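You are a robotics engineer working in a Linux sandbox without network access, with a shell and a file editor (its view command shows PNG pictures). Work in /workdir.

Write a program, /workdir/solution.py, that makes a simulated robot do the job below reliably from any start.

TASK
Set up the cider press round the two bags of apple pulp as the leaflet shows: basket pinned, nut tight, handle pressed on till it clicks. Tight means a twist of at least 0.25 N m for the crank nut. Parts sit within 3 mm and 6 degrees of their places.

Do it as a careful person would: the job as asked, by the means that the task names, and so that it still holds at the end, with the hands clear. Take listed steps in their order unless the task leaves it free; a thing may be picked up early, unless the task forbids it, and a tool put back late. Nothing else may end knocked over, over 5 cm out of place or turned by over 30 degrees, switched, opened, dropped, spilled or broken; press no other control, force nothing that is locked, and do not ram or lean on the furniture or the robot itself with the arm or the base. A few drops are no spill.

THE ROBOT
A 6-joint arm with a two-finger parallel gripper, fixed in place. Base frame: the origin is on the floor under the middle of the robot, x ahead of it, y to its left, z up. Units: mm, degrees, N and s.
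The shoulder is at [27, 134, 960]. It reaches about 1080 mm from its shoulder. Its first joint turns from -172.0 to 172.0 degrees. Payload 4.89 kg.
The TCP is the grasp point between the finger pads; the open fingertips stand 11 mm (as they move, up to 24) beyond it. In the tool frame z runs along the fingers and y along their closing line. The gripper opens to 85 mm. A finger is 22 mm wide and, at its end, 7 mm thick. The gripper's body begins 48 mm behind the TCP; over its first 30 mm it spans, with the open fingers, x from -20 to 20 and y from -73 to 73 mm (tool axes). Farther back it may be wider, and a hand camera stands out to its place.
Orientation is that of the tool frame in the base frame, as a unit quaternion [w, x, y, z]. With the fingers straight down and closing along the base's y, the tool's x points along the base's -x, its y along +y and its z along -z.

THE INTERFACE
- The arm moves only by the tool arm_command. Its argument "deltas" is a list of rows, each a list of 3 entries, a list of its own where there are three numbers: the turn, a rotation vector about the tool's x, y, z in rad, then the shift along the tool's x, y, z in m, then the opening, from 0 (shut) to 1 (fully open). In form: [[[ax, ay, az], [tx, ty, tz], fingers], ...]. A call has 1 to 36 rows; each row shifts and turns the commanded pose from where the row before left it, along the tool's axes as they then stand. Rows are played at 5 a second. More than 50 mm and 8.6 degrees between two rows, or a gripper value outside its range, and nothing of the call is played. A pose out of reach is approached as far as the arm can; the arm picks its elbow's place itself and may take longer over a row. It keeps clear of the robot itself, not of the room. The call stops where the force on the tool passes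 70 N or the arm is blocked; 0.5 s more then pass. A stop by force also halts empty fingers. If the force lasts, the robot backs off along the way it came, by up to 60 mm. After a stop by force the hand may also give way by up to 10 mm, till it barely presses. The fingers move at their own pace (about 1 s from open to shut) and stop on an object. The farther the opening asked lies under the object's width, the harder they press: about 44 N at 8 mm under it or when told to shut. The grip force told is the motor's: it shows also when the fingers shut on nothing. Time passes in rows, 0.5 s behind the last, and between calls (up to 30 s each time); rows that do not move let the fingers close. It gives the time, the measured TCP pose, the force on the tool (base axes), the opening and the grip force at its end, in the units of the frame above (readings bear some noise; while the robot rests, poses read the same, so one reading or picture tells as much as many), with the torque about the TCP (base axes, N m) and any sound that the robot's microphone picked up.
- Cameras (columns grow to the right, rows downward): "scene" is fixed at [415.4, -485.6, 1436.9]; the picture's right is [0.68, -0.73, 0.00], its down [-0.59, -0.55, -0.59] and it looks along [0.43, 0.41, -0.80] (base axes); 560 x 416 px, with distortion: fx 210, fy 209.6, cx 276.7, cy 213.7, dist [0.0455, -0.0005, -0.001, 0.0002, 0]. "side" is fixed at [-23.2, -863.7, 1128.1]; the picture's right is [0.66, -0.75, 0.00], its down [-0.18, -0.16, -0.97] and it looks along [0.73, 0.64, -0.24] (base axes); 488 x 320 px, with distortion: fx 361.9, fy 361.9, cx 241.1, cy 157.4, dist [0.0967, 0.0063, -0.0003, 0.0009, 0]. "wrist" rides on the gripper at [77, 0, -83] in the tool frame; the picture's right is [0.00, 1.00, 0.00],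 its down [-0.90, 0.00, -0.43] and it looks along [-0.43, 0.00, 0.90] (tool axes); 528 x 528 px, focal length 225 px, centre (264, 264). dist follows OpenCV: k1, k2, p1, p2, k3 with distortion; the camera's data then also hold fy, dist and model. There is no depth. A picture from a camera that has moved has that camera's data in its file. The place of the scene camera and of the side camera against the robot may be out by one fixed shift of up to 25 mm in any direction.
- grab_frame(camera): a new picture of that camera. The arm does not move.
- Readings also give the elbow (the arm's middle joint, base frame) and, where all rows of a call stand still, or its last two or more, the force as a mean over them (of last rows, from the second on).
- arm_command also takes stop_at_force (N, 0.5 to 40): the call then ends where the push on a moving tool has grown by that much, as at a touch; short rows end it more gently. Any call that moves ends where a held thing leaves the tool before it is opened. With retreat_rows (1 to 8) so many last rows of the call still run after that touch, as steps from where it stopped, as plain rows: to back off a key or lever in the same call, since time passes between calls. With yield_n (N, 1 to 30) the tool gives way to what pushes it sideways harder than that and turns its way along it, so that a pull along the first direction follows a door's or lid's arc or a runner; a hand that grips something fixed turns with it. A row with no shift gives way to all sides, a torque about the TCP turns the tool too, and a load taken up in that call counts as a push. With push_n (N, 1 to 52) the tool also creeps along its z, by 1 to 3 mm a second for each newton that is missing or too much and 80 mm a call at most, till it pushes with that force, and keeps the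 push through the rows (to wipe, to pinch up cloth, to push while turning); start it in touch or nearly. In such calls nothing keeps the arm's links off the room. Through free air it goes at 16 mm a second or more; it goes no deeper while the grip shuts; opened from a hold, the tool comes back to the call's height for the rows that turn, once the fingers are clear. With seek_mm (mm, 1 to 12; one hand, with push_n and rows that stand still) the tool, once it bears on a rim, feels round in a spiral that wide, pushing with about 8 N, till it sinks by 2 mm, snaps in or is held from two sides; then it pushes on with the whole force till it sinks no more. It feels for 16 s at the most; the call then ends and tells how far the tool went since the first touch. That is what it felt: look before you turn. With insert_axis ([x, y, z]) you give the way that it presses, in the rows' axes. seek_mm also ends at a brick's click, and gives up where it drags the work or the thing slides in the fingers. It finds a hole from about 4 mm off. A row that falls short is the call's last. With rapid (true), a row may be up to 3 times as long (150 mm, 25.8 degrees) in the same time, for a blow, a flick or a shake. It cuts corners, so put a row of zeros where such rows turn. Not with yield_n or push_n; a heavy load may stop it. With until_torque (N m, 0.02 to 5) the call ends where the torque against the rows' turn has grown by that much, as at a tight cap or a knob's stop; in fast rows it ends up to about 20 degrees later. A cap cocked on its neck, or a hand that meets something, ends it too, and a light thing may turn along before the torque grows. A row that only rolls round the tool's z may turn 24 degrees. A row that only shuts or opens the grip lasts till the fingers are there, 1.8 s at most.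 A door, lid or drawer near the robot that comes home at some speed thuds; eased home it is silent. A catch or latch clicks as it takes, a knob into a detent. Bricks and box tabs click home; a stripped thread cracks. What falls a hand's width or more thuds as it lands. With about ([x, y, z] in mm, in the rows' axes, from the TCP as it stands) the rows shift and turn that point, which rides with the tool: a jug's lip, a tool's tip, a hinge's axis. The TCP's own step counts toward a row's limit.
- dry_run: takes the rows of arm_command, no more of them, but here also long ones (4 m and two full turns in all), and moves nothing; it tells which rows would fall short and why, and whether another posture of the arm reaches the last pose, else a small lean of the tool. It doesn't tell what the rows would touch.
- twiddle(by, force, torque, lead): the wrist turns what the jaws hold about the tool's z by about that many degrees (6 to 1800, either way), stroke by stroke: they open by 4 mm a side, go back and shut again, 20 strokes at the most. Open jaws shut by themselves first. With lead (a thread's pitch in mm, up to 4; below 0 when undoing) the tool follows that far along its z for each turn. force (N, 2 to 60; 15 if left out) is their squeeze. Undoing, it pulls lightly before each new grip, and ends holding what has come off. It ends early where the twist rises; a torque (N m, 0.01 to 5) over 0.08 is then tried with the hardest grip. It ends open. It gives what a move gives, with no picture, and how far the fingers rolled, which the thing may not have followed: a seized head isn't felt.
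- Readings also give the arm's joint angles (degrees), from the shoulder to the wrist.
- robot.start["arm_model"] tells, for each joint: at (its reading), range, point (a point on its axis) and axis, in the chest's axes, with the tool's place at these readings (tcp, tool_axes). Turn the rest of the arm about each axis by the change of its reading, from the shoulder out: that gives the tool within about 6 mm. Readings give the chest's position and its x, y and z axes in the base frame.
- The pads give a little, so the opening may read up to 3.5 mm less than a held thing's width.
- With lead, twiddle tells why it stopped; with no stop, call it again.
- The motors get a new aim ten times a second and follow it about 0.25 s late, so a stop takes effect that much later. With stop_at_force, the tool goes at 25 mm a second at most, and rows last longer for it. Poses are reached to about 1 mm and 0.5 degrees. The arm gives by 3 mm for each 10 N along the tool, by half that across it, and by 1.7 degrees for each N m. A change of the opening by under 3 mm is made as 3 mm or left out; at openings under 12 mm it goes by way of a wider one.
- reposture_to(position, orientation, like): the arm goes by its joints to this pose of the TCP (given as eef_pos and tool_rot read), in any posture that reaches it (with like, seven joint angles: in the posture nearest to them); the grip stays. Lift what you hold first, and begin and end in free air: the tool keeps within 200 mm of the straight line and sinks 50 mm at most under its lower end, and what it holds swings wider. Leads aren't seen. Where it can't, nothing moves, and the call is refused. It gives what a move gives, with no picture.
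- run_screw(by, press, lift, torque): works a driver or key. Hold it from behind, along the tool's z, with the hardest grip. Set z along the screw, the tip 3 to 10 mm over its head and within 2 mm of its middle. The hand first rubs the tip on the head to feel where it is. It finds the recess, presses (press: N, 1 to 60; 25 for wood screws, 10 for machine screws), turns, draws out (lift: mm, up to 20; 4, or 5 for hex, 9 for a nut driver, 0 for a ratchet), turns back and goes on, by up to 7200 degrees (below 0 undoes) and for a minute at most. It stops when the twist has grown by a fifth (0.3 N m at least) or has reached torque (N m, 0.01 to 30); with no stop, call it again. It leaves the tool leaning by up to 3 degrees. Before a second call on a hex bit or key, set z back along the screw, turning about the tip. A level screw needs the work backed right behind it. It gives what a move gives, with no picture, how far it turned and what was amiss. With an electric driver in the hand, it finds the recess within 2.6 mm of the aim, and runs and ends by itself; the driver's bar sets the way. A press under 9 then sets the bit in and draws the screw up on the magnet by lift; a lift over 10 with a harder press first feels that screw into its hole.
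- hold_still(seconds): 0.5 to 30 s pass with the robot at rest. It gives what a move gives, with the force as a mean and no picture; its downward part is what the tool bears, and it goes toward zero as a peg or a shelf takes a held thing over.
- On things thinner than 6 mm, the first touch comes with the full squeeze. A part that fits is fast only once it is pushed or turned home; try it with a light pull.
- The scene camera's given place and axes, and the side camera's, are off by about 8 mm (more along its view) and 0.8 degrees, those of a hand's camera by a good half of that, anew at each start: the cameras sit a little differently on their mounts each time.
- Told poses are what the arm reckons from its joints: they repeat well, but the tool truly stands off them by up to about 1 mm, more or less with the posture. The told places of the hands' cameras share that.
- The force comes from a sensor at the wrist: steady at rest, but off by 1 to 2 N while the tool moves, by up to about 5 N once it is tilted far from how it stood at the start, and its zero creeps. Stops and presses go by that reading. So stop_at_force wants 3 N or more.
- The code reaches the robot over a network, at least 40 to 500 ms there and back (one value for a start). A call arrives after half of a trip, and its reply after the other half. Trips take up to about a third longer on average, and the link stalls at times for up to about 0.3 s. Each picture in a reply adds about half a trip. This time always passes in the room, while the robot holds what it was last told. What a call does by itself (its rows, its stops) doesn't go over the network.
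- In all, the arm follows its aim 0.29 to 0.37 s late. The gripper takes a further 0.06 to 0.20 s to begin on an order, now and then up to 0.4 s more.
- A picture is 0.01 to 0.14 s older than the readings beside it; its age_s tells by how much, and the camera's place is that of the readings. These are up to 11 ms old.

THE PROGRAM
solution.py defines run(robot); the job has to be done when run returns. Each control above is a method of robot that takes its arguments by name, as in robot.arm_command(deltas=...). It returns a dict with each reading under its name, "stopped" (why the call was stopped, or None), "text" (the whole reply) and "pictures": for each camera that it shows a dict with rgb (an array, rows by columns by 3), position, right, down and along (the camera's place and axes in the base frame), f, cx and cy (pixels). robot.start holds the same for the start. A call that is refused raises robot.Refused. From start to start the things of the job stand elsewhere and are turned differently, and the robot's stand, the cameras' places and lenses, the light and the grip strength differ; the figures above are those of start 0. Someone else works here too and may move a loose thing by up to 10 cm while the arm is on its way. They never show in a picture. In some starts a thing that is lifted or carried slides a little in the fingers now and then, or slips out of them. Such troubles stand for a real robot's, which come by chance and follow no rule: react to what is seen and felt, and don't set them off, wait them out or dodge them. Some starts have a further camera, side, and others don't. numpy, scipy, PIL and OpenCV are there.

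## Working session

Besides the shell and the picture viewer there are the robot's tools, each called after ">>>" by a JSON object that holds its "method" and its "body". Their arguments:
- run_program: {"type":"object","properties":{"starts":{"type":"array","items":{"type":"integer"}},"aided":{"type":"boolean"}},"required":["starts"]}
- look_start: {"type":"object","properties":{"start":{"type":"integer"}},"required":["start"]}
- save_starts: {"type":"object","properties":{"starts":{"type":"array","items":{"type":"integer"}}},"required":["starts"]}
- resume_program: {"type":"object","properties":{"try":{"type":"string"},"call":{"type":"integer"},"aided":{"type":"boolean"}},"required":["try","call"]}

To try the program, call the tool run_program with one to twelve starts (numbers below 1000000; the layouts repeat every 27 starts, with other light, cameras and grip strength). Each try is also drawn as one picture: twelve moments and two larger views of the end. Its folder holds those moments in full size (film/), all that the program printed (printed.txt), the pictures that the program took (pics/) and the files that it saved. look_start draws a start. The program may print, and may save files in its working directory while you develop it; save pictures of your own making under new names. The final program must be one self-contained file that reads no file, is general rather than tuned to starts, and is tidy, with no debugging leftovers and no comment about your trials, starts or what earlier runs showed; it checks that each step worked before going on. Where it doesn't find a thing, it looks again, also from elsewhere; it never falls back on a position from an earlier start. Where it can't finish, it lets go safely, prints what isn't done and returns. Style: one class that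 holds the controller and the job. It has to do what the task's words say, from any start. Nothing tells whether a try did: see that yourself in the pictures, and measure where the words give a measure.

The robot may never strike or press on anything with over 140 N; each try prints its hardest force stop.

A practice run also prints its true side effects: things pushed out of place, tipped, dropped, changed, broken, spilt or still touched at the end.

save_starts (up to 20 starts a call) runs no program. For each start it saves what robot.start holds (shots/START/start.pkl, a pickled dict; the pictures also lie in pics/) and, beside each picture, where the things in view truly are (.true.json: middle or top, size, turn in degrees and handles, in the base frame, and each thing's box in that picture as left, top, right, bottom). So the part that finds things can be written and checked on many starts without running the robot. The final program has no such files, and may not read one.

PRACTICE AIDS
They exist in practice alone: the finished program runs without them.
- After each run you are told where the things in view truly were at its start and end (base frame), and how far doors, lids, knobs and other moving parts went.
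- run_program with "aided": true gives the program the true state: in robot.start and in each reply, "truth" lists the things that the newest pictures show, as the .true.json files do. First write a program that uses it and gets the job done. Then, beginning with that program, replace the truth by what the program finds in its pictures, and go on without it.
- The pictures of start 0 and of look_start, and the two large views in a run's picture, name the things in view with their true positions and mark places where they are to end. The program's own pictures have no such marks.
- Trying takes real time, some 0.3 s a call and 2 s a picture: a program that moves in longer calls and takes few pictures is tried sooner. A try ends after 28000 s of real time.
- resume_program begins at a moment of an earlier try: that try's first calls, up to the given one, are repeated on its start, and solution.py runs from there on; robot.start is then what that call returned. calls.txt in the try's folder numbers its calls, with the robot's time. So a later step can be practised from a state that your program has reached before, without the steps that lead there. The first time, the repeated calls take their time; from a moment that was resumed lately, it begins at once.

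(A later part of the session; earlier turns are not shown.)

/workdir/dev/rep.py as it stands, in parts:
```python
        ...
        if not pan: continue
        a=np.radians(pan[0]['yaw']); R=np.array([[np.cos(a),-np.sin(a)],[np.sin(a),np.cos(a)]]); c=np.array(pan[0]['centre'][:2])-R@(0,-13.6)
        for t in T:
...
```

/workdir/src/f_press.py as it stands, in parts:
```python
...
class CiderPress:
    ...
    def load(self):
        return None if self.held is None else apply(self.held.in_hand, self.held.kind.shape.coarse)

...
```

>>> {"method": "run_program", "body": {"starts": [42,43,46,47,48,50,57,61,54,56,58,59], "aided": true}}

```text
start 42: the program ran to its end; ended at 957 s after 519 calls; force stops 0; side effects: none; picture: runs/018_start42/film.png
truly, at the start (base frame, mm): press pan middle [472.0, -611.0, 820.0], turned -138.0 degrees; drain grid middle [374.0, -772.0, 746.0], turned -135.0 degrees; apple pulp bag middle [618.0, -407.0, 761.0], turned -129.0 degrees; apple pulp bag middle [146.0, -692.0, 761.0], turned 37.0 degrees; black basket half middle [733.0, -517.0, 770.0], turned -146.0 degrees; red basket half middle [519.0, -360.0, 770.0], turned 45.0 degrees; basket pin middle [424.0, -355.0, 743.0], turned 103.0 degrees; basket pin middle [537.0, -488.0, 743.0], turned 43.0 degrees; pressing board middle [358.0, -442.0, 750.0], turned 39.0 degrees; pressing board middle [243.0, -714.0, 750.0], turned -138.0 degrees; press block middle [433.0, -852.0, 747.0], turned -33.0 degrees; press block middle [159.0, -840.0, 747.0], turned -80.0 degrees; thrust plate middle [759.0, -262.0, 745.0], turned 104.0 degrees; crank nut middle [274.0, -958.0, 750.0], turned -125.0 degrees; crank handle middle [282.0, -553.0, 746.0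], turned -66.0 degrees
truly, at the end (base frame, mm): press pan middle [472.0, -611.0, 820.0], turned -138.0 degrees; drain grid middle [480.0, -620.0, 782.0], turned -88.0 degrees; apple pulp bag middle [499.0, -641.0, 805.0], turned -137.0 degrees; apple pulp bag middle [460.0, -597.0, 805.0], turned 42.0 degrees; black basket half middle [501.0, -642.0, 806.0], turned -138.0 degrees; red basket half middle [460.0, -597.0, 806.0], turned 42.0 degrees; basket pin middle [541.0, -565.0, 823.0], turned -61.0 degrees; basket pin middle [419.0, -675.0, 823.0], turned 90.0 degrees; pressing board middle [460.0, -598.0, 846.0], turned 42.0 degrees; pressing board middle [500.0, -642.0, 846.0], turned -138.0 degrees; press block middle [459.0, -638.0, 857.0], turned 42.0 degrees; press block middle [500.0, -601.0, 857.0], turned 41.0 degrees; thrust plate middle [481.0, -621.0, 879.0], turned 73.0 degrees; crank nut middle [487.0, -620.0, 904.0], turned 6.0 degrees; crank handle middle [527.0, -616.0, 927.0], turned -126.0 degrees
table 734.5 []
The press is set up: basket pinned, nut tight, handle clicked on.
real 1287 cpu 115 calls 520 pics 131

start 43: the program ran to its end; ended at 972 s after 503 calls; force stops 0; side effects: none; picture: runs/018_start43/film.png
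truly, at the start (base frame, mm): press pan middle [737.0, -100.0, 820.0], turned -90.0 degrees; drain grid middle [872.0, -326.0, 746.0], turned 114.0 degrees; apple pulp bag middle [614.0, 117.0, 761.0], turned -85.0 degrees; apple pulp bag middle [603.0, -498.0, 761.0], turned -156.0 degrees; black basket half middle [896.0, 109.0, 770.0], turned -89.0 degrees; red basket half middle [758.0, 330.0, 770.0], turned -61.0 degrees; basket pin middle [761.0, 18.0, 743.0], turned -86.0 degrees; basket pin middle [555.0, 15.0, 743.0], turned -22.0 degrees; pressing board middle [574.0, -344.0, 750.0], turned -3.0 degrees; pressing board middle [733.0, -280.0, 750.0], turned 85.0 degrees; press block middle [718.0, -415.0, 747.0], turned -100.0 degrees; press block middle [703.0, -524.0, 747.0], turned 9.0 degrees; thrust plate middle [561.0, 332.0, 745.0], turned -95.0 degrees; crank nut middle [869.0, -492.0, 750.0], turned 155.0 degrees; crank handle middle [701.0, 114.0, 746.0], turned -80.0 degrees
truly, at the end (base frame, mm): press pan middle [737.0, -100.0, 820.0], turned -90.0 degrees; drain grid middle [750.0, -100.0, 782.0], turned -144.0 degrees; apple pulp bag middle [779.0, -99.0, 805.0], turned -89.0 degrees; apple pulp bag middle [721.0, -100.0, 805.0], turned 90.0 degrees; black basket half middle [780.0, -99.0, 806.0], turned -90.0 degrees; red basket half middle [719.0, -99.0, 806.0], turned 90.0 degrees; basket pin middle [749.0, -182.0, 823.0], turned -163.0 degrees; basket pin middle [750.0, -17.0, 823.0], turned 3.0 degrees; pressing board middle [780.0, -100.0, 846.0], turned -90.0 degrees; pressing board middle [720.0, -100.0, 846.0], turned 90.0 degrees; press block middle [750.0, -72.0, 857.0], turned -90.0 degrees; press block middle [749.0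, -128.0, 857.0], turned 90.0 degrees; thrust plate middle [750.0, -100.0, 879.0], turned -125.0 degrees; crank nut middle [748.0, -106.0, 904.0], turned -109.0 degrees; crank handle middle [735.0, -145.0, 927.0], turned 167.0 degrees
table 734.4 []
The press is set up: basket pinned, nut tight, handle clicked on.
real 1306 cpu 99 calls 504 pics 130

start 46: the program ran to its end; ended at 1212 s after 606 calls; force stops 0; side effects: none; picture: runs/018_start46/film.png
truly, at the start (base frame, mm): press pan middle [907.0, -206.0, 820.0], turned -94.0 degrees; drain grid middle [1007.0, -408.0, 746.0], turned -93.0 degrees; apple pulp bag middle [958.0, 218.0, 761.0], turned 94.0 degrees; apple pulp bag middle [701.0, -607.0, 761.0], turned -72.0 degrees; black basket half middle [901.0, 35.0, 770.0], turned -68.0 degrees; red basket half middle [751.0, 5.0, 770.0], turned -97.0 degrees; basket pin middle [750.0, -171.0, 743.0], turned 104.0 degrees; basket pin middle [642.0, 1.0, 743.0], turned 23.0 degrees; pressing board middle [723.0, -283.0, 750.0], turned -61.0 degrees; pressing board middle [884.0, -394.0, 750.0], turned 95.0 degrees; press block middle [903.0, -655.0, 747.0], turned 86.0 degrees; press block middle [814.0, -511.0, 747.0], turned 75.0 degrees; thrust plate middle [737.0, 285.0, 745.0], turned -65.0 degrees; crank nut middle [896.0, -542.0, 750.0], turned -89.0 degrees; crank handle middle [739.0, -433.0, 746.0], turned -138.0 degrees
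truly, at the end (base frame, mm): press pan middle [907.0, -206.0, 820.0], turned -94.0 degrees; drain grid middle [919.0, -206.0, 782.0], turned -83.0 degrees; apple pulp bag middle [947.0, -207.0, 805.0], turned -93.0 degrees; apple pulp bag middle [888.0, -204.0, 805.0], turned 86.0 degrees; black basket half middle [949.0, -208.0, 806.0], turned -94.0 degrees; red basket half middle [888.0, -204.0, 806.0], turned 86.0 degrees; basket pin middle [913.0, -288.0, 823.0], turned 120.0 degrees; basket pin middle [924.0, -124.0, 823.0], turned -11.0 degrees; pressing board middle [948.0, -209.0, 846.0], turned -94.0 degrees; pressing board middle [889.0, -205.0, 846.0], turned 86.0 degrees; press block middle [917.0, -235.0, 857.0], turned 86.0 degrees; press block middle [920.0, -178.0, 857.0], turned 86.0 degrees; thrust plate middle [919.0, -206.0, 879.0], turned -95.0 degrees; crank nut middle [922.0, -200.0, 904.0], turned 73.0 degrees; crank handle middle [933.0, -162.0, 927.0], turned 165.0 degrees
table 734.7 []
The press is set up: basket pinned, nut tight, handle clicked on.
real 1450 cpu 102 calls 607 pics 155

start 47: the program ran to its end; ended at 905 s after 484 calls; force stops 0; side effects: none; picture: runs/018_start47/film.png
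truly, at the start (base frame, mm): press pan middle [675.0, -54.0, 820.0], turned -87.0 degrees; drain grid middle [760.0, -232.0, 746.0], turned -90.0 degrees; apple pulp bag middle [675.0, 170.0, 761.0], turned 89.0 degrees; apple pulp bag middle [526.0, -393.0, 761.0], turned -61.0 degrees; black basket half middle [782.0, 178.0, 770.0], turned -82.0 degrees; red basket half middle [514.0, 177.0, 770.0], turned 3.0 degrees; basket pin middle [494.0, -36.0, 743.0], turned -52.0 degrees; basket pin middle [536.0, 38.0, 743.0], turned -168.0 degrees; pressing board middle [528.0, -236.0, 750.0], turned -177.0 degrees; pressing board middle [635.0, -245.0, 750.0], turned 92.0 degrees; press block middle [801.0, -409.0, 747.0], turned 76.0 degrees; press block middle [682.0, -465.0, 747.0], turned 167.0 degrees; thrust plate middle [793.0, 375.0, 745.0], turned -78.0 degrees; crank nut middle [798.0, -485.0, 750.0], turned -160.0 degrees; crank handle middle [779.0, -334.0, 746.0], turned 22.0 degrees
truly, at the end (base frame, mm): press pan middle [675.0, -54.0, 820.0], turned -87.0 degrees; drain grid middle [688.0, -54.0, 782.0], turned -41.0 degrees; apple pulp bag middle [658.0, -54.0, 805.0], turned 93.0 degrees; apple pulp bag middle [718.0, -51.0, 805.0], turned -85.0 degrees; black basket half middle [719.0, -52.0, 806.0], turned -86.0 degrees; red basket half middle [658.0, -56.0, 806.0], turned 93.0 degrees; basket pin middle [694.0, -136.0, 823.0], turned -166.0 degrees; basket pin middle [683.0, 28.0, 823.0], turned 13.0 degrees; pressing board middle [717.0, -52.0, 846.0], turned -87.0 degrees; pressing board middle [657.0, -56.0, 846.0], turned 93.0 degrees; press block middle [685.0, -26.0, 857.0], turned 93.0 degrees; press block middle [689.0, -82.0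, 857.0], turned -87.0 degrees; thrust plate middle [687.0, -53.0, 879.0], turned -104.0 degrees; crank nut middle [686.0, -60.0, 904.0], turned -107.0 degrees; crank handle middle [674.0, -98.0, 927.0], turned -35.0 degrees
table 734.5 []
The press is set up: basket pinned, nut tight, handle clicked on.
real 1182 cpu 86 calls 485 pics 123

start 48: the program ran to its end; ended at 871 s after 488 calls; force stops 0; side effects: none; picture: runs/018_start48/film.png
truly, at the start (base frame, mm): press pan middle [583.0, 521.0, 820.0], turned -44.0 degrees; drain grid middle [791.0, 461.0, 746.0], turned -44.0 degrees; apple pulp bag middle [555.0, 742.0, 761.0], turned -50.0 degrees; apple pulp bag middle [780.0, 143.0, 761.0], turned -49.0 degrees; black basket half middle [391.0, 870.0, 770.0], turned 170.0 degrees; red basket half middle [423.0, 639.0, 770.0], turned 48.0 degrees; basket pin middle [307.0, 536.0, 743.0], turned -167.0 degrees; basket pin middle [176.0, 710.0, 743.0], turned -23.0 degrees; pressing board middle [643.0, 286.0, 750.0], turned 128.0 degrees; pressing board middle [733.0, 370.0, 750.0], turned 137.0 degrees; press block middle [868.0, 193.0, 747.0], turned -13.0 degrees; press block middle [803.0, 259.0, 747.0], turned -178.0 degrees; thrust plate middle [216.0, 785.0, 745.0], turned 132.0 degrees; crank nut middle [904.0, 397.0, 750.0], turned 25.0 degrees; crank handle middle [467.0, 375.0, 746.0], turned -26.0 degrees
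truly, at the end (base frame, mm): press pan middle [583.0, 521.0, 820.0], turned -44.0 degrees; drain grid middle [591.0, 529.0, 782.0], turned 2.0 degrees; apple pulp bag middle [571.0, 508.0, 805.0], turned 137.0 degrees; apple pulp bag middle [611.0, 550.0, 805.0], turned -43.0 degrees; black basket half middle [612.0, 552.0, 806.0], turned -43.0 degrees; red basket half middle [571.0, 508.0, 806.0], turned 137.0 degrees; basket pin middle [532.0, 586.0, 823.0], turned 47.0 degrees; basket pin middle [651.0, 474.0, 823.0], turned -128.0 degrees; pressing board middle [570.0, 507.0, 846.0], turned 137.0 degrees; pressing board middle [612.0, 551.0, 846.0], turned -43.0 degrees; press block middle [570.0, 548.0, 857.0], turned -44.0 degrees; press block middle [612.0, 510.0, 857.0], turned 137.0 degrees; thrust plate middle [592.0, 531.0, 879.0], turned 89.0 degrees; crank nut middle [591.0, 537.0, 904.0], turned 100.0 degrees; crank handle middle [584.0, 576.0, 927.0], turned -34.0 degrees
table 734.3 []
The press is set up: basket pinned, nut tight, handle clicked on.
real 1172 cpu 87 calls 489 pics 122

start 50: the program ran to its end; ended at 1244 s after 591 calls; force stops 0; side effects: none; picture: runs/018_start50/film.png
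truly, at the start (base frame, mm): press pan middle [663.0, -97.0, 820.0], turned -135.0 degrees; drain grid middle [596.0, -315.0, 746.0], turned -145.0 degrees; apple pulp bag middle [561.0, 56.0, 761.0], turned -44.0 degrees; apple pulp bag middle [259.0, -355.0, 761.0], turned 24.0 degrees; black basket half middle [1029.0, 104.0, 770.0], turned -27.0 degrees; red basket half middle [728.0, 164.0, 770.0], turned -53.0 degrees; basket pin middle [875.0, 67.0, 743.0], turned 138.0 degrees; basket pin middle [692.0, 74.0, 743.0], turned 33.0 degrees; pressing board middle [399.0, -133.0, 750.0], turned -164.0 degrees; pressing board middle [497.0, -210.0, 750.0], turned 71.0 degrees; press block middle [780.0, -214.0, 747.0], turned -179.0 degrees; press block middle [365.0, -295.0, 747.0], turned -170.0 degrees; thrust plate middle [892.0, 288.0, 745.0], turned 120.0 degrees; crank nut middle [454.0, -414.0, 750.0], turned 107.0 degrees; crank handle middle [622.0, 105.0, 746.0], turned -100.0 degrees; potted sage middle [516.0, -756.0, 841.0], turned -45.0 degrees
truly, at the end (base frame, mm): press pan middle [663.0, -97.0, 820.0], turned -135.0 degrees; drain grid middle [672.0, -106.0, 782.0], turned -106.0 degrees; apple pulp bag middle [651.0, -83.0, 805.0], turned 44.0 degrees; apple pulp bag middle [694.0, -126.0, 805.0], turned -137.0 degrees; black basket half middle [694.0, -127.0, 806.0], turned -134.0 degrees; red basket half middle [649.0, -84.0, 806.0], turned 46.0 degrees; basket pin middle [728.0, -46.0, 823.0], turned -26.0 degrees; basket pin middle [615.0, -166.0, 823.0], turned 133.0 degrees; pressing board middle [693.0, -127.0, 846.0], turned -135.0 degrees; pressing board middle [650.0, -83.0, 846.0], turned 45.0 degrees; press block middle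 [652.0, -125.0, 857.0], turned -135.0 degrees; press block middle [691.0, -85.0, 857.0], turned -135.0 degrees; thrust plate middle [671.0, -105.0, 879.0], turned 96.0 degrees; crank nut middle [667.0, -111.0, 904.0], turned -130.0 degrees; crank handle middle [642.0, -142.0, 927.0], turned 156.0 degrees
table 735.1 []
The press is set up: basket pinned, nut tight, handle clicked on.
real 1540 cpu 110 calls 592 pics 151

start 57: the program ran to its end; ended at 930 s after 514 calls; force stops 0; side effects: none; picture: runs/018_start57/film.png
truly, at the start (base frame, mm): press pan middle [749.0, -182.0, 820.0], turned -96.0 degrees; drain grid middle [849.0, -376.0, 746.0], turned -173.0 degrees; apple pulp bag middle [689.0, 1.0, 761.0], turned -90.0 degrees; apple pulp bag middle [742.0, -680.0, 761.0], turned 106.0 degrees; black basket half middle [852.0, 207.0, 770.0], turned 102.0 degrees; red basket half middle [528.0, -63.0, 770.0], turned 116.0 degrees; basket pin middle [817.0, 30.0, 743.0], turned 17.0 degrees; basket pin middle [691.0, 138.0, 743.0], turned 149.0 degrees; pressing board middle [520.0, -350.0, 750.0], turned 78.0 degrees; pressing board middle [692.0, -342.0, 750.0], turned 178.0 degrees; press block middle [601.0, -477.0, 747.0], turned 126.0 degrees; press block middle [896.0, -558.0, 747.0], turned 168.0 degrees; thrust plate middle [567.0, 270.0, 745.0], turned -163.0 degrees; crank nut middle [762.0, -489.0, 750.0], turned 178.0 degrees; crank handle middle [552.0, -253.0, 746.0], turned 27.0 degrees
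truly, at the end (base frame, mm): press pan middle [749.0, -182.0, 820.0], turned -96.0 degrees; drain grid middle [762.0, -184.0, 782.0], turned -103.0 degrees; apple pulp bag middle [792.0, -186.0, 805.0], turned -98.0 degrees; apple pulp bag middle [732.0, -179.0, 805.0], turned 82.0 degrees; black basket half middle [792.0, -186.0, 806.0], turned -96.0 degrees; red basket half middle [731.0, -180.0, 806.0], turned 84.0 degrees; basket pin middle [752.0, -265.0, 823.0], turned 151.0 degrees; basket pin middle [770.0, -101.0, 823.0], turned -6.0 degrees; pressing board middle [731.0, -179.0, 846.0], turned 84.0 degrees; pressing board middle [791.0, -187.0, 846.0], turned -96.0 degrees; press block middle [763.0, -155.0, 857.0], turned 84.0 degrees; press block middle [757.0, -210.0, 857.0], turned -97.0 degrees; thrust plate middle [761.0, -183.0, 879.0], turned 159.0 degrees; crank nut middle [760.0, -190.0, 904.0], turned -103.0 degrees; crank handle middle [751.0, -229.0, 927.0], turned -90.0 degrees
table 734.3 []
The press is set up: basket pinned, nut tight, handle clicked on.
real 1233 cpu 86 calls 515 pics 126

start 61: the program ran to its end; ended at 909 s after 473 calls; force stops 0; side effects: none; picture: runs/018_start61/film.png
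truly, at the start (base frame, mm): press pan middle [728.0, 530.0, 820.0], turned 41.0 degrees; drain grid middle [895.0, 414.0, 746.0], turned -42.0 degrees; apple pulp bag middle [290.0, 714.0, 761.0], turned 37.0 degrees; apple pulp bag middle [974.0, 81.0, 761.0], turned -151.0 degrees; black basket half middle [597.0, 732.0, 770.0], turned 104.0 degrees; red basket half middle [468.0, 529.0, 770.0], turned 147.0 degrees; basket pin middle [326.0, 545.0, 743.0], turned 68.0 degrees; basket pin middle [529.0, 372.0, 743.0], turned 56.0 degrees; pressing board middle [647.0, 370.0, 750.0], turned -57.0 degrees; pressing board middle [775.0, 296.0, 750.0], turned 133.0 degrees; press block middle [823.0, 188.0, 747.0], turned -48.0 degrees; press block middle [990.0, 221.0, 747.0], turned 34.0 degrees; thrust plate middle [425.0, 804.0, 745.0], turned -128.0 degrees; crank nut middle [998.0, 317.0, 750.0], turned 131.0 degrees; crank handle middle [555.0, 328.0, 746.0], turned -135.0 degrees
truly, at the end (base frame, mm): press pan middle [728.0, 530.0, 820.0], turned 41.0 degrees; drain grid middle [719.0, 539.0, 782.0], turned -107.0 degrees; apple pulp bag middle [698.0, 561.0, 805.0], turned 39.0 degrees; apple pulp bag middle [738.0, 517.0, 805.0], turned -139.0 degrees; black basket half middle [698.0, 563.0, 806.0], turned 41.0 degrees; red basket half middle [739.0, 516.0, 806.0], turned -139.0 degrees; basket pin middle [657.0, 485.0, 823.0], turned 116.0 degrees; basket pin middle [779.0, 594.0, 823.0], turned 123.0 degrees; pressing board middle [739.0, 518.0, 846.0], turned -139.0 degrees; pressing board middle [699.0, 563.0, 846.0], turned 41.0 degrees; press block middle [698.0, 521.0, 857.0], turned -139.0 degrees; press block middle [739.0, 560.0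, 857.0], turned 41.0 degrees; thrust plate middle [719.0, 541.0, 879.0], turned -163.0 degrees; crank nut middle [713.0, 542.0, 904.0], turned 164.0 degrees; crank handle middle [674.0, 553.0, 927.0], turned -148.0 degrees
table 735.0 []
The press is set up: basket pinned, nut tight, handle clicked on.
real 1227 cpu 76 calls 474 pics 116

start 54: the program ran to its end; ended at 790 s after 452 calls; force stops 0; side effects: none; picture: runs/018_start54/film.png
truly, at the start (base frame, mm): press pan middle [787.0, -200.0, 820.0], turned -90.0 degrees; drain grid middle [859.0, -389.0, 746.0], turned -81.0 degrees; apple pulp bag middle [789.0, -32.0, 761.0], turned -83.0 degrees; apple pulp bag middle [630.0, -417.0, 761.0], turned 109.0 degrees; black basket half middle [941.0, 35.0, 770.0], turned -86.0 degrees; red basket half middle [663.0, 24.0, 770.0], turned 113.0 degrees; basket pin middle [699.0, 224.0, 743.0], turned 65.0 degrees; basket pin middle [638.0, -122.0, 743.0], turned 89.0 degrees; pressing board middle [612.0, -233.0, 750.0], turned 107.0 degrees; pressing board middle [733.0, -386.0, 750.0], turned 73.0 degrees; press block middle [844.0, -682.0, 747.0], turned 65.0 degrees; press block middle [709.0, -611.0, 747.0], turned -10.0 degrees; thrust plate middle [887.0, 264.0, 745.0], turned 100.0 degrees; crank nut middle [762.0, -508.0, 750.0], turned -180.0 degrees; crank handle middle [965.0, -284.0, 746.0], turned 57.0 degrees
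truly, at the end (base frame, mm): press pan middle [787.0, -200.0, 820.0], turned -90.0 degrees; drain grid middle [800.0, -200.0, 782.0], turned -22.0 degrees; apple pulp bag middle [832.0, -200.0, 805.0], turned -87.0 degrees; apple pulp bag middle [771.0, -199.0, 805.0], turned 91.0 degrees; black basket half middle [831.0, -200.0, 806.0], turned -90.0 degrees; red basket half middle [769.0, -200.0, 806.0], turned 90.0 degrees; basket pin middle [800.0, -118.0, 823.0], turned 7.0 degrees; basket pin middle [801.0, -282.0, 823.0], turned 173.0 degrees; pressing board middle [829.0, -199.0, 846.0], turned -90.0 degrees; pressing board middle [769.0, -199.0, 846.0], turned 90.0 degrees; press block middle [799.0, -227.0, 857.0], turned 90.0 degrees; press block middle [798.0, -171.0, 857.0], turned 90.0 degrees; thrust plate middle [799.0, -200.0, 879.0], turned 55.0 degrees; crank nut middle [798.0, -206.0, 904.0], turned -112.0 degrees; crank handle middle [783.0, -244.0, 927.0], turned 160.0 degrees
table 735.2 []
The press is set up: basket pinned, nut tight, handle clicked on.
real 1132 cpu 82 calls 453 pics 110

start 56: the program ran to its end; ended at 1027 s after 472 calls; force stops 0; side effects: none; picture: runs/018_start56/film.png
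truly, at the start (base frame, mm): press pan middle [451.0, -521.0, 820.0], turned -135.0 degrees; drain grid middle [425.0, -745.0, 746.0], turned 40.0 degrees; apple pulp bag middle [589.0, -365.0, 761.0], turned -147.0 degrees; apple pulp bag middle [29.0, -722.0, 761.0], turned -12.0 degrees; black basket half middle [656.0, -432.0, 770.0], turned -135.0 degrees; red basket half middle [492.0, -264.0, 770.0], turned 63.0 degrees; basket pin middle [752.0, -458.0, 743.0], turned 35.0 degrees; basket pin middle [634.0, -281.0, 743.0], turned 60.0 degrees; pressing board middle [187.0, -561.0, 750.0], turned -112.0 degrees; pressing board middle [266.0, -641.0, 750.0], turned 31.0 degrees; press block middle [133.0, -652.0, 747.0], turned -139.0 degrees; press block middle [174.0, -771.0, 747.0], turned 49.0 degrees; thrust plate middle [825.0, -354.0, 745.0], turned 34.0 degrees; crank nut middle [313.0, -867.0, 750.0], turned -125.0 degrees; crank handle middle [268.0, -753.0, 746.0], turned 81.0 degrees
truly, at the end (base frame, mm): press pan middle [451.0, -521.0, 820.0], turned -135.0 degrees; drain grid middle [459.0, -530.0, 782.0], turned 116.0 degrees; apple pulp bag middle [438.0, -509.0, 805.0], turned 46.0 degrees; apple pulp bag middle [480.0, -553.0, 805.0], turned -138.0 degrees; black basket half middle [481.0, -551.0, 806.0], turned -135.0 degrees; red basket half middle [438.0, -508.0, 806.0], turned 44.0 degrees; basket pin middle [401.0, -588.0, 823.0], turned 126.0 degrees; basket pin middle [518.0, -472.0, 823.0], turned -46.0 degrees; pressing board middle [481.0, -551.0, 846.0], turned -135.0 degrees; pressing board middle [437.0, -509.0, 846.0], turned 45.0 degrees; press block middle [479.0, -511.0, 857.0], turned -135.0 degrees; press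 block middle [439.0, -551.0, 857.0], turned 45.0 degrees; thrust plate middle [459.0, -530.0, 879.0], turned 7.0 degrees; crank nut middle [466.0, -533.0, 904.0], turned -21.0 degrees; crank handle middle [504.0, -547.0, 927.0], turned 115.0 degrees
table 734.6 []
The press is set up: basket pinned, nut tight, handle clicked on.
real 1299 cpu 82 calls 473 pics 114

start 58: the program ran to its end; ended at 1270 s after 670 calls; force stops 0; side effects: none; picture: runs/018_start58/film.png
truly, at the start (base frame, mm): press pan middle [513.0, 582.0, 820.0], turned -46.0 degrees; drain grid middle [693.0, 517.0, 746.0], turned -48.0 degrees; apple pulp bag middle [375.0, 704.0, 761.0], turned -44.0 degrees; apple pulp bag middle [806.0, 260.0, 761.0], turned -28.0 degrees; black basket half middle [430.0, 796.0, 770.0], turned -41.0 degrees; red basket half middle [288.0, 648.0, 770.0], turned 133.0 degrees; basket pin middle [301.0, 843.0, 743.0], turned 154.0 degrees; basket pin middle [256.0, 794.0, 743.0], turned -32.0 degrees; pressing board middle [658.0, 248.0, 750.0], turned -35.0 degrees; pressing board middle [617.0, 408.0, 750.0], turned 126.0 degrees; press block middle [413.0, 441.0, 747.0], turned -83.0 degrees; press block middle [541.0, 351.0, 747.0], turned -147.0 degrees; thrust plate middle [156.0, 854.0, 745.0], turned -35.0 degrees; crank nut middle [891.0, 547.0, 750.0], turned 77.0 degrees; crank handle middle [640.0, 675.0, 746.0], turned -139.0 degrees
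truly, at the end (base frame, mm): press pan middle [513.0, 582.0, 820.0], turned -46.0 degrees; drain grid middle [523.0, 591.0, 782.0], turned -17.0 degrees; apple pulp bag middle [501.0, 570.0, 805.0], turned 133.0 degrees; apple pulp bag middle [544.0, 612.0, 805.0], turned -46.0 degrees; black basket half middle [545.0, 612.0, 806.0], turned -46.0 degrees; red basket half middle [500.0, 569.0, 806.0], turned 134.0 degrees; basket pin middle [580.0, 531.0, 823.0], turned -109.0 degrees; basket pin middle [466.0, 649.0, 823.0], turned -129.0 degrees; pressing board middle [543.0, 612.0, 846.0], turned -46.0 degrees; pressing board middle [500.0, 570.0, 846.0], turned 134.0 degrees; press block middle [501.0, 610.0, 857.0], turned -46.0 degrees; press block middle [542.0, 570.0, 857.0], turned -45.0 degrees; thrust plate middle [522.0, 591.0, 879.0], turned -66.0 degrees; crank nut middle [521.0, 597.0, 904.0], turned 103.0 degrees; crank handle middle [512.0, 637.0, 927.0], turned -38.0 degrees
table 734.6 []
The press is set up: basket pinned, nut tight, handle clicked on.
real 1502 cpu 143 calls 671 pics 175

start 59: the program ran to its end; ended at 1074 s after 534 calls; force stops 0; side effects: none; picture: runs/018_start59/film.png
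truly, at the start (base frame, mm): press pan middle [532.0, -657.0, 820.0], turned -141.0 degrees; drain grid middle [377.0, -855.0, 746.0], turned -85.0 degrees; apple pulp bag middle [606.0, -452.0, 761.0], turned -159.0 degrees; apple pulp bag middle [138.0, -912.0, 761.0], turned 134.0 degrees; black basket half middle [754.0, -527.0, 770.0], turned 44.0 degrees; red basket half middle [490.0, -391.0, 770.0], turned -133.0 degrees; basket pin middle [724.0, -289.0, 743.0], turned 142.0 degrees; basket pin middle [757.0, -191.0, 743.0], turned 76.0 degrees; pressing board middle [257.0, -633.0, 750.0], turned 166.0 degrees; pressing board middle [322.0, -720.0, 750.0], turned 45.0 degrees; press block middle [202.0, -765.0, 747.0], turned -161.0 degrees; press block middle [114.0, -782.0, 747.0], turned 32.0 degrees; thrust plate middle [770.0, -357.0, 745.0], turned 145.0 degrees; crank nut middle [250.0, -953.0, 750.0], turned -139.0 degrees; crank handle middle [352.0, -567.0, 746.0], turned 88.0 degrees
truly, at the end (base frame, mm): press pan middle [532.0, -657.0, 820.0], turned -141.0 degrees; drain grid middle [540.0, -667.0, 782.0], turned -44.0 degrees; apple pulp bag middle [560.0, -689.0, 805.0], turned -141.0 degrees; apple pulp bag middle [522.0, -644.0, 805.0], turned 38.0 degrees; black basket half middle [560.0, -690.0, 806.0], turned -141.0 degrees; red basket half middle [521.0, -643.0, 806.0], turned 39.0 degrees; basket pin middle [604.0, -615.0, 823.0], turned -14.0 degrees; basket pin middle [477.0, -718.0, 823.0], turned 103.0 degrees; pressing board middle [559.0, -690.0, 846.0], turned -141.0 degrees; pressing board middle [521.0, -642.0, 846.0], turned 39.0 degrees; press block middle [562.0, -649.0, 857.0], turned -141.0 degrees; press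 block middle [517.0, -683.0, 857.0], turned 39.0 degrees; thrust plate middle [540.0, -666.0, 879.0], turned 123.0 degrees; crank nut middle [542.0, -673.0, 904.0], turned -81.0 degrees; crank handle middle [548.0, -713.0, 927.0], turned 113.0 degrees
table 735.5 []
The press is set up: basket pinned, nut tight, handle clicked on.
real 1314 cpu 85 calls 535 pics 139
```

```bash
cd /workdir && cp -r src tmp/src_018; OMP_NUM_THREADS=1 python3 dev/rep.py 018 1.9
```

```text
018_start42 n=12 nut 169.0 hdl 192.0 snap=1 takes=18 retry=0 | bag0[ 0.  -2.9  0.3]1/0 bag1[-0.5 -2.3  0.3]0/0 half0[-0.8 -2.   0. ]0/0 block1[ 0.5 -2.3  0. ]-1/0 block0[-0.3 -2.2  0. ]0/0 | 200:relocate ['pin'] | slides 83 177 180 321 492 | The press is set up: basket pinned, nut tight, handle clicked on.
018_start43 n=12 nut 169.0 hdl 192.0 snap=1 takes=19 retry=-2 |  | 135:SLIPPED red 137:relocate ['red half'] 327:relocate ['nut'] 341:SLIPPED nut 343:relocate ['nut'] 357:SLIPPED nut 359:relocate ['nut'] | slides 289 | The press is set up: basket pinned, nut tight, handle clicked on.
018_start46 n=12 nut 169.0 hdl 192.0 snap=1 takes=20 retry=9 | bag0[-1.8 -3.3  0.3]1/0 bag1[-0.7 -3.   0.3]0/0 half0[-0.9 -2.4  0. ]0/0 half0[-0.7 -1.9  0. ]0/0 pin1[-0.8 -2.4  0.5]0/0 pin0[-0.8 -1.9  0.5]0/0 board0[ 0.1 -2.5  0. ]0/0 block1[-0.8 -2.6  0. ]0/0 | 78:NOT HOME 220:SLIPPED black 222:relocate ['black half'] 317:relocate ['pin'] | slides 66 88 119 219 245 | The press is set up: basket pinned, nut tight, handle clicked on.
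018_start47 n=12 nut 169.0 hdl 192.0 snap=1 takes=19 retry=-2 | board1[ 1.1 -1.7  0. ]0/0 block1[ 0.6 -2.1  0. ]0/0 | 40:MISSED 43:relocate ['grid'] 166:put back 227:relocate ['pin'] | slides 166 205 457 | The press is set up: basket pinned, nut tight, handle clicked on.
018_start48 n=12 nut 169.0 hdl 192.0 snap=1 takes=17 retry=-3 | grid0[ 0.2 -2.3  0. ]0/0 bag0[-0.  -3.   0.3]1/0 half0[-0.7 -2.   0. ]1/0 pin1[ 0.4 -2.3  0.5]0/0 board1[ 0.4 -2.7  0. ]1/0 block1[-0.1 -3.2  0. ]0/0 | 156:put back 347:SLIPPED nut 349:relocate ['nut'] | slides 156 218 269 329 | The press is set up: basket pinned, nut tight, handle clicked on.
018_start50 n=12 nut 169.0 hdl 192.0 snap=1 takes=19 retry=12 | bag1[-1.4 -2.3  0.3]-1/0 half0[ 0.7 -1.9  0. ]1/0 pin1[ 0.2 -3.7  0.5]0/0 board1[-0.7 -2.7  0. ]0/0 block1[-0.3 -2.3  0. ]0/0 plate0[ 0.  -2.3  0. ]0/0 | 42:SLIPPED grid 44:relocate ['grid'] 184:put back 442:SLIPPED plate 444:relocate ['plate'] | slides 69 184 270 | The press is set up: basket pinned, nut tight, handle clicked on.
018_start54 n=12 nut 169.0 hdl 192.0 snap=1 takes=17 retry=1 | block1[-1.  -2.6  0. ]0/0 | 278:MISSED 281:relocate ['block'] | slides  | The press is set up: basket pinned, nut tight, handle clicked on.
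018_start56 n=12 nut 169.0 hdl 192.0 snap=1 takes=17 retry=6 | bag0[ 2.1 -0.2  0.3]-3/0 half0[ 0. -2.  0.]0/0 board1[ 1.4 -2.   0. ]0/0 block0[ 1.7 -0.9  0. ]0/0 | 58:MISSED 85:relocate ['bag'] | slides  | The press is set up: basket pinned, nut tight, handle clicked on.
018_start57 n=12 nut 169.0 hdl 192.0 snap=1 takes=20 retry=0 | pin0[ 0.  -1.9  0.5]0/0 board1[-1.1 -1.8  0. ]0/0 block1[-0.3 -2.5  0. ]0/0 block0[-1.  -2.7  0. ]-1/0 | 78:relocate ['bag'] 181:put back 198:put back 215:put back 232:put back 250:put back 338:draw in block 346:relocate ['block'] | slides 181 198 215 232 250 | The press is set up: basket pinned, nut tight, handle clicked on.
018_start58 n=12 nut 169.0 hdl 192.0 snap=1 takes=23 retry=-1 | block1[-0.5 -2.8  0. ]0/0 | 168:relocate ['pin'] 191:put back 208:put back 216:relocate ['pin'] 247:put back 264:put back 374:no landing 561:draw in handle 569:relocate ['handle'] | slides 155 158 160 191 208 247 264 283 366 368 374 611 629 639 | The press is set up: basket pinned, nut tight, handle clicked on.
018_start59 n=12 nut 169.0 hdl 192.0 snap=1 takes=20 retry=-1 | board1[-0.9 -2.2  0. ]0/0 block0[ 0.  -2.8  0. ]0/0 | 52:SLIPPED grid 54:relocate ['grid'] 76:SLIPPED grid 78:relocate ['grid'] 279:MISSED 282:relocate ['board'] 364:SLIPPED plate 366:relocate ['plate'] | slides  | The press is set up: basket pinned, nut tight, handle clicked on.
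018_start61 n=12 nut 169.0 hdl 192.0 snap=1 takes=17 retry=0 | bag0[-2.3 -0.2  0.3]-2/0 pin0[-1.7  1.2  0.5]0/0 | 263:NOT HOME | slides 253 | The press is set up: basket pinned, nut tight, handle clicked on.
```

View /workdir/runs/018_start58/film.png

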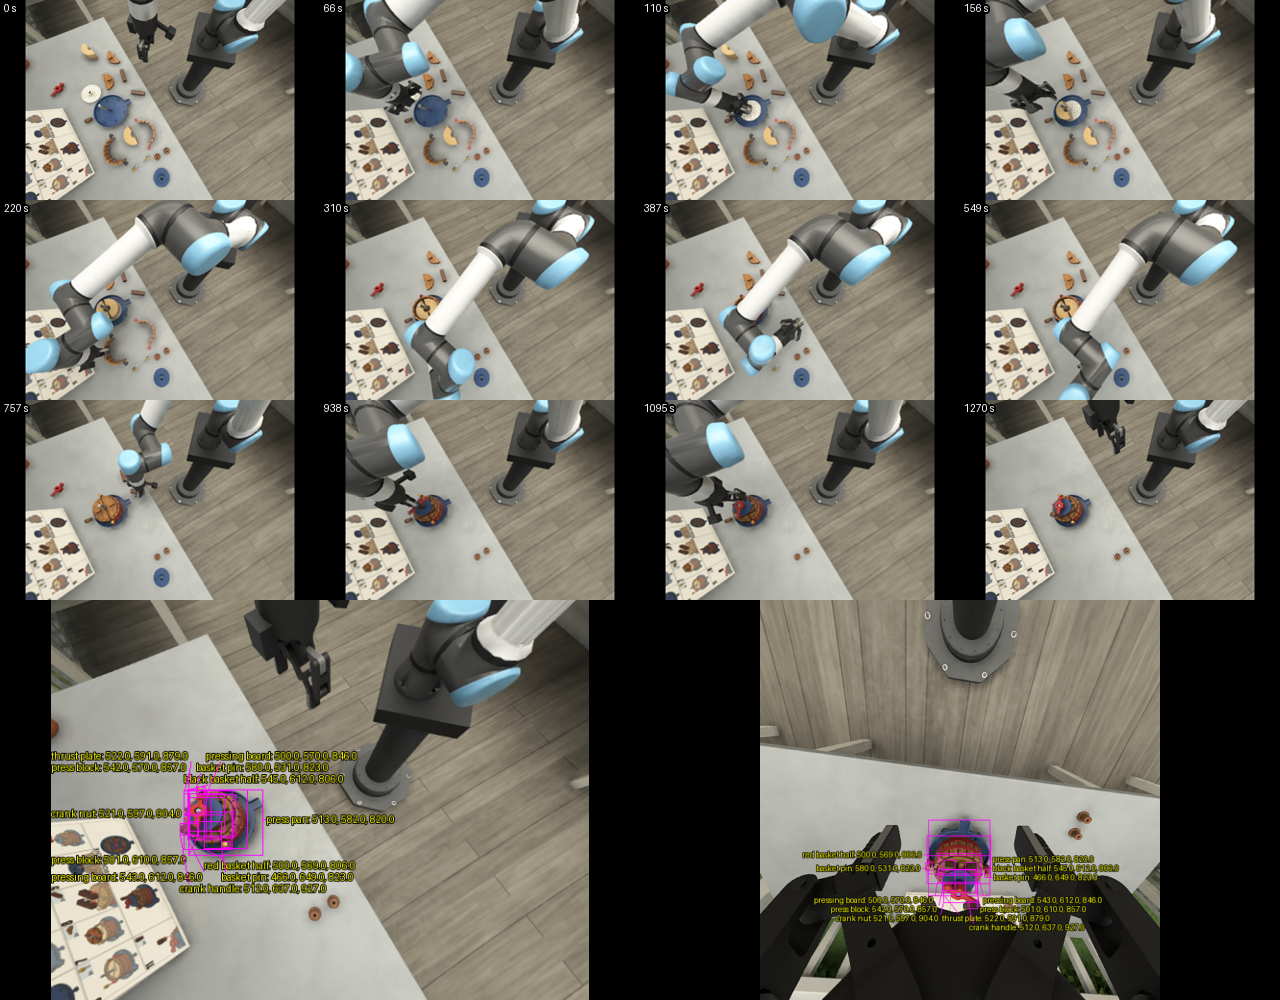

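```bash
cd /workdir && cat > tmp/t2.py <<'EOF1'
import glob,pickle,numpy as np,collections
np.set_printoptions(precision=2,suppress=True)
D=collections.defaultdict(list)
for d in sorted(glob.glob('runs/018*')+glob.glob('runs/016_start4[459]')+glob.glob('runs/016_start55')):
    r=pickle.load(open(d+'/rec.pkl','rb')); last={}
    for n,k,o in r['log'][-60:]:
        T=o.get('truth') or []
        if len(T)>=15: last=T
    if not last: continue
    pan=[t for t in last if t['name']=='press pan'][0]
    a=np.radians(pan['yaw']); R=np.array([[np.cos(a),-np.sin(a)],[np.sin(a),np.cos(a)]])
    for t in last:
        p=R.T@(np.array(t['centre'][:2])-pan['centre'][:2]); n=t['name']
        if n in('crank nut','crank handle'):
            nut=[x for x in last if x['name']=='crank nut'][0]; b=np.radians(nut['yaw']-pan['yaw']); p=p-(6.4 if n=='crank nut' else 48)*np.array([np.cos(b),np.sin(b)])
        if n in('basket pin','press block'): n+='+-'[int(p[0]<0)]
        if n in('apple pulp bag','pressing board'): n+='+-'[int(p[1]<13)]
        D[n].append(p)
for n,v in sorted(D.items()): print(n,len(v),np.mean(v,0),np.std(v,0))
print(pan)
EOF1
python3 tmp/t2.py
```

```text
apple pulp bag+ 16 [-0.83 42.53] [1.06 1.31]
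apple pulp bag- 16 [ -0.42 -17.12] [0.62 0.95]
basket pin+ 16 [82.11 13.06] [0.79 1.22]
basket pin- 16 [-82.15  12.22] [0.64 0.8 ]
black basket half 16 [-0.32 43.25] [0.57 0.82]
crank handle 16 [-0.11 12.81] [0.9  0.62]
crank nut 16 [ 0.07 12.88] [0.45 0.41]
drain grid 16 [-0.11 12.69] [0.62 0.61]
press block+ 16 [28.09 12.13] [0.64 1.  ]
press block- 16 [-28.23  11.45] [0.68 0.83]
press pan 16 [0. 0.] [0. 0.]
pressing board+ 16 [-0.08 42.21] [0.42 0.75]
pressing board- 16 [  0.02 -18.  ] [0.86 0.77]
red basket half 16 [ -0.01 -18.17] [0.61 0.49]
thrust plate 16 [-0.14 12.41] [0.42 0.78]
{'name': 'press pan', 'centre': [728.0, 530.0, 820.0], 'size': [187.0, 214.0, 171.0], 'yaw': 41.0, 'tilt': 0, 'foot_top_z': [735.0, 906.0]}
```

```bash
cd /workdir && sed -i 's/(0,-13.6)/(0,-12.85)/' dev/rep.py && python3 dev/rep.py 018 1.8 | cut -d'|' -f1,2 | sed 's/n=12.*retry=[-0-9]*//' ; grep -h "misfit.*\(block\|board\)" runs/018*/log.txt | cut -c10- | awk '{k=$2" "$3; gsub(/[\[\]]/," "); n[k]++; x[k]+=$7; y[k]+=$8; xx[k]+=$7*$7; yy[k]+=$8*$8} END{for(k in n) print k,n[k],x[k]/n[k],y[k]/n[k],sqrt(xx[k]/n[k]),sqrt(yy[k]/n[k])}'; grep -h "audited" runs/018*/log.txt | cut -c10- | sed 's/basket //' | awk '{k=$2" "$3; gsub(/[\[\]]/," "); n[k]++; q[k]+=$4; if(!(k in m)||$4<m[k])m[k]=$4; x[k]+=$6; y[k]+=$7; xx[k]+=$6*$6; yy[k]+=$7*$7} END{for(k in n) printf "%s n=%d q %.2f min %.2f mean %.1f %.1f rms %.1f %.1f\n",k,n[k],q[k]/n[k],m[k],x[k]/n[k],y[k]/n[k],sqrt(xx[k]/n[k]),sqrt(yy[k]/n[k])}'
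```

```text
018_start42  | bag0[ 0.  -2.2  0.3]1/0 
018_start43  |  
018_start46  | bag0[-1.8 -2.6  0.3]1/0 bag1[-0.7 -2.2  0.3]0/0 half0[-0.9 -1.6  0. ]0/0 pin1[-0.8 -1.6  0.5]0/0 block1[-0.8 -1.8  0. ]0/0 
018_start47  | pin0[0.7 1.8 0.5]0/0 
018_start48  | bag0[-0.  -2.2  0.3]1/0 board1[ 0.4 -2.   0. ]1/0 block1[-0.1 -2.5  0. ]0/0 
018_start50  | bag1[-1.4 -1.5  0.3]-1/0 pin1[ 0.2 -3.   0.5]0/0 pin0[0.5 2.  0.5]0/0 board1[-0.7 -1.9  0. ]0/0 
018_start54  | bag0[0.  2.4 0.3]3/0 block1[-1.  -1.9  0. ]0/0 
018_start56  | bag0[2.1 0.6 0.3]-3/0 board1[ 1.4 -1.2  0. ]0/0 
018_start57  | block0[-1. -2.  0.]-1/0 
018_start58  | block1[-0.5 -2.   0. ]0/0 
018_start59  | block0[ 0.  -2.1  0. ]0/0 
018_start61  | bag0[-2.3  0.5  0.3]-2/0 pin0[-1.7  2.   0.5]0/0 block0[-0.   2.6  0. ]0/0 
right block 12 0.108333 0.00833333 0.53929 0.381881
left block 13 0.0538462 -0.307692 1.09439 0.59485
back board 12 0.025 -0.0916667 0.40104 0.269258
front board 12 0.0666667 -0.025 0.439697 0.320156
audited thrust n=5 q 0.00 min 0.00 mean 0.8 -0.1 rms 0.8 0.4
right block n=9 q 0.57 min 0.52 mean -0.3 -0.5 rms 0.6 0.9
front bag n=5 q 0.56 min 0.49 mean 0.7 1.5 rms 0.8 1.6
audited red n=5 q 0.00 min 0.00 mean 0.9 -0.2 rms 0.9 0.6
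audited black n=5 q 0.00 min 0.00 mean 0.5 -0.2 rms 0.5 0.7
left block n=9 q 0.61 min 0.53 mean 0.0 -0.9 rms 0.4 1.2
thrust plate n=9 q 0.60 min 0.55 mean -0.2 0.1 rms 0.5 0.5
back bag n=5 q 0.60 min 0.55 mean -0.8 0.3 rms 1.1 1.0
audited front n=5 q 0.00 min 0.00 mean 0.8 0.0 rms 0.8 0.5
drain grid n=2 q 0.72 min 0.67 mean -0.4 -0.6 rms 0.4 0.7
black half n=14 q 0.54 min 0.46 mean -0.4 -0.1 rms 0.8 0.6
audited left n=10 q 0.00 min 0.00 mean 1.0 0.3 rms 1.2 0.4
left pin n=12 q 0.52 min 0.45 mean -0.1 0.3 rms 0.4 0.4
audited right n=10 q 0.00 min 0.00 mean 1.0 0.2 rms 1.2 0.6
back board n=10 q 0.66 min 0.58 mean -0.1 -0.5 rms 0.4 0.7
red half n=14 q 0.54 min 0.49 mean 0.2 -0.2 rms 0.6 0.3
front board n=10 q 0.62 min 0.52 mean 0.1 0.1 rms 0.6 0.5
audited back n=5 q 0.00 min 0.00 mean 0.6 0.2 rms 0.6 0.4
right pin n=10 q 0.51 min 0.43 mean 0.3 0.2 rms 0.4 0.4
```

```bash
cd /workdir && grep -v "^ *[0-9]* *[0-9.]*     pic" runs/018_start48/log.txt | awk '/===== left block/,/===== thrust/' | cut -c1-150 | grep -v "confirm" | head -70
```

```text
253 440.4 ===== left block cost 1.8 lean 0 w 23.6 [  0.  -30.   41.2] False
254 446.5     arm 15  875.3 222.6 831.5 F 0.3 -0.1 0.6 T 0.0 o 85.1 0.1 q7 -71.5 
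255 447.6     arm 2  873.4 221.7 830.9 F 0.3 0.6 0.0 T -0.02 o 85.1 0.1 q7 -71.0 
257 449.4     arm 1  873.6 221.7 830.5 F 0.4 0.5 0.2 T 0.0 o 38.0 0.1 q7 -71.1 
258 450.7     arm 3  873.6 221.6 805.7 F 0.4 0.3 0.3 T 0.0 o 38.0 0.0 q7 -71.1 
259 453.0     arm 8 {'stop_at_force': 6} 873.6 221.6 775.6 F 0.1 0.6 0.2 T -0.02 o 38.0 0.0 q7 -71.1 
260 453.0 at grasp 0.76 111 [ 0.   0.4 -0. ] 0.1 tool off [ 0.   0.5 -0. ]
261 455.0     arm 1  873.6 221.6 775.6 F 0.2 0.4 0.5 T -0.01 o 24.1 25.9 q7 -71.1 
261 455.0 width 23.6 24.1
262 456.3     arm 3  873.4 221.8 790.1 F 0.5 0.5 -0.4 T -0.02 o 24.1 26.8 q7 -71.1 
263 456.3 refit 0.69 0.65 85 87 0.7 1.8
263 456.3 in hand 0.69 (0.76; 0) 85 [-0.3  0.2  0.3] [0.2 0.  0.3]
263 456.3 landing [0. 0. 0.] 0
264 462.0     arm 24  592.7 570.6 959.8 F 0.2 0.4 -1.0 T -0.05 o 24.1 26.6 q7 -9.6 
265 463.1     arm 2  591.0 569.7 958.9 F 0.4 0.7 -0.1 T -0.01 o 24.1 26.8 q7 -9.5 
266 463.1 refit 0.54 0.67 85 85 0.6 1.8
266 463.1 in hand 0.67 (0.69; 1) 85 [-0.4  0.   0.4] [0.3 1.6 0.3]
266 463.1 pan 0.59 447 [-0.1  0.2  0. ] 0.19
267 464.3     arm 2  590.6 569.3 959.3 F 0.1 0.4 0.0 T -0.02 o 24.1 26.6 q7 -9.6 
268 467.8     arm 14 {'stop_at_force': 6} 589.4 569.2 894.2 F 0.3 0.5 0.1 T 0.0 o 24.1 26.6 q7 -9.6 
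269 467.8 refit 0.45 0.32 85 87 1.0 4.4
269 467.8 refit 0.45 0.74 85 60 1.0 10.5
269 467.8 in hand 0.74 (0.67; 1) 60 [-0.8 -0.1  2.3] [ 0.1 -6.1  0.4]
269 467.8 pan 0.52 395 [0.  0.1 0. ] -0.03
269 467.8 landing [0. 0. 0.] 0
270 469.2     arm 2  591.0 570.9 902.6 F 0.1 0.0 -0.5 T -0.01 o 24.1 26.9 q7 -9.4 
271 469.2 refit 0.59 0.58 60 60 0.4 2.8
271 469.2 in hand 0.59 (0.74; 0) 60 [ 0.2  0.2 -0.1] [ 0.1 -0.1 -0.2]
271 469.2 pan 0.58 395 [-0.1  0.   0. ] 0.03
272 470.4     arm 2  591.0 570.9 903.1 F 0.0 0.4 0.0 T -0.01 o 24.1 26.2 q7 -9.4 
273 471.5     arm 2  592.4 570.8 901.7 F 0.1 0.3 0.1 T -0.02 o 24.1 26.4 q7 -9.1 
274 473.4     arm 6 {'stop_at_force': 5} 592.2 570.7 886.8 F -0.5 0.0 0.7 T 0.01 o 24.1 26.2 q7 -9.1 
274 473.4 lowered [0 0] [-0.2 -0.5 -1. ]
275 474.5     arm 1  592.2 570.7 886.9 F -0.7 0.0 1.1 T 0.0 o 30.0 0.1 q7 -9.1 
276 476.2     arm 5  592.4 571.3 906.7 F 0.5 0.3 0.0 T -0.02 o 30.0 0.0 q7 -9.1 
277 477.5     arm 3  592.7 571.1 931.9 F 0.1 0.3 0.5 T -0.03 o 30.0 0.2 q7 -9.1 
278 479.2     arm 1  592.7 571.0 931.8 F 0.3 0.2 0.3 T -0.03 o 85.1 0.1 q7 -9.1 
279 479.2 pan 0.55 446 [-0.   0.1  0. ] -0.00
279 479.2 refit 0.41 0.51 84 84 0.2 1.5
279 479.2 misfit left block 0.51 0.51 84 [-1.1 -0.6 -0.1] 1.174970207897445
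279 479.2 snap 11
279 479.2 ===== right block cost 1.8 lean 10 w 23.6 [  0.  -25.6  42.7] False
280 484.0     arm 14  800.9 231.6 830.7 F 0.3 -0.2 0.2 T -0.01 o 85.1 0.1 q7 -87.0 
281 485.1     arm 2  803.3 232.6 831.8 F 0.2 0.3 -0.5 T -0.02 o 85.1 0.1 q7 -87.4 
283 486.9     arm 1  803.3 232.6 831.8 F 0.2 0.1 -0.7 T -0.01 o 37.6 0.1 q7 -87.4 
284 488.2     arm 3  804.1 233.3 806.7 F 0.3 0.1 -0.2 T 0.0 o 37.6 0.0 q7 -87.3 
285 490.5     arm 8 {'stop_at_force': 6} 804.3 233.3 777.0 F 0.5 -0.4 -0.3 T 0.0 o 37.6 0.1 q7 -87.3 
286 490.5 at grasp 0.86 111 [-0.  -0.1 -0. ] 0.0 tool off [ 0.2 -0.4 -0. ]
287 491.9     arm 1  804.3 233.3 777.0 F 0.7 -0.3 -0.1 T 0.01 o 24.1 22.8 q7 -87.3 
287 491.9 width 23.6 24.1
288 493.2     arm 3  804.1 233.2 791.8 F 0.5 0.3 -1.1 T -0.02 o 24.1 22.5 q7 -87.3 
289 493.2 refit 0.79 0.86 76 77 0.5 1.5
289 493.2 in hand 0.86 (0.86; 1) 77 [-0.8  0.2  1.1] [ 0.1 -0.3  0.1]
289 493.2 landing [0. 0. 0.] 0
290 497.7     arm 18  593.9 490.3 905.8 F 0.9 0.1 -0.8 T -0.02 o 24.1 22.7 q7 -15.5 
291 497.7 refit 0.71 0.74 76 77 0.4 0.9
291 497.7 in hand 0.71 (0.86; 0) 76 [-0.2  0.2  0.2] [0.  0.1 0.1]
291 497.7 pan 0.50 405 [ 0.4 -0.  -0. ] -0.27
292 498.9     arm 2  593.9 490.3 905.6 F 0.8 0.1 -0.6 T -0.01 o 24.1 22.3 q7 -15.5 
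293 501.0     arm 7 {'stop_at_force': 5} 594.6 491.1 887.3 F 0.3 0.2 0.6 T 0.0 o 24.1 22.6 q7 -15.5 
293 501.0 lowered [0 0] [0.4 0.  0.1]
294 502.1     arm 1  594.6 491.1 887.3 F 0.5 0.2 0.1 T 0.01 o 30.0 0.0 q7 -15.5 
295 503.8     arm 5  594.6 491.0 906.8 F 0.7 -0.1 -0.3 T -0.01 o 30.0 0.0 q7 -15.5 
296 505.1     arm 3  594.2 491.1 942.0 F 0.1 0.2 -0.7 T -0.04 o 30.0 0.1 q7 -15.4 
297 506.8     arm 1  594.2 491.1 941.9 F 0.1 0.0 -0.4 T -0.04 o 85.1 0.0 q7 -15.5 
298 506.8 pan 0.53 472 [-0.  -0.3  0. ] -0.03
298 506.8 refit 0.62 0.61 111 111 0.6 0.6
298 506.8 misfit right block 0.62 0.60 111 [ 0.  -0.1 -0. ] 0.534786692133693
298 506.8 snap 12
298 506.8 ===== thrust plate cost 0.3 lean 0 w 29.8 [-0.  -0.  32.5] False
```

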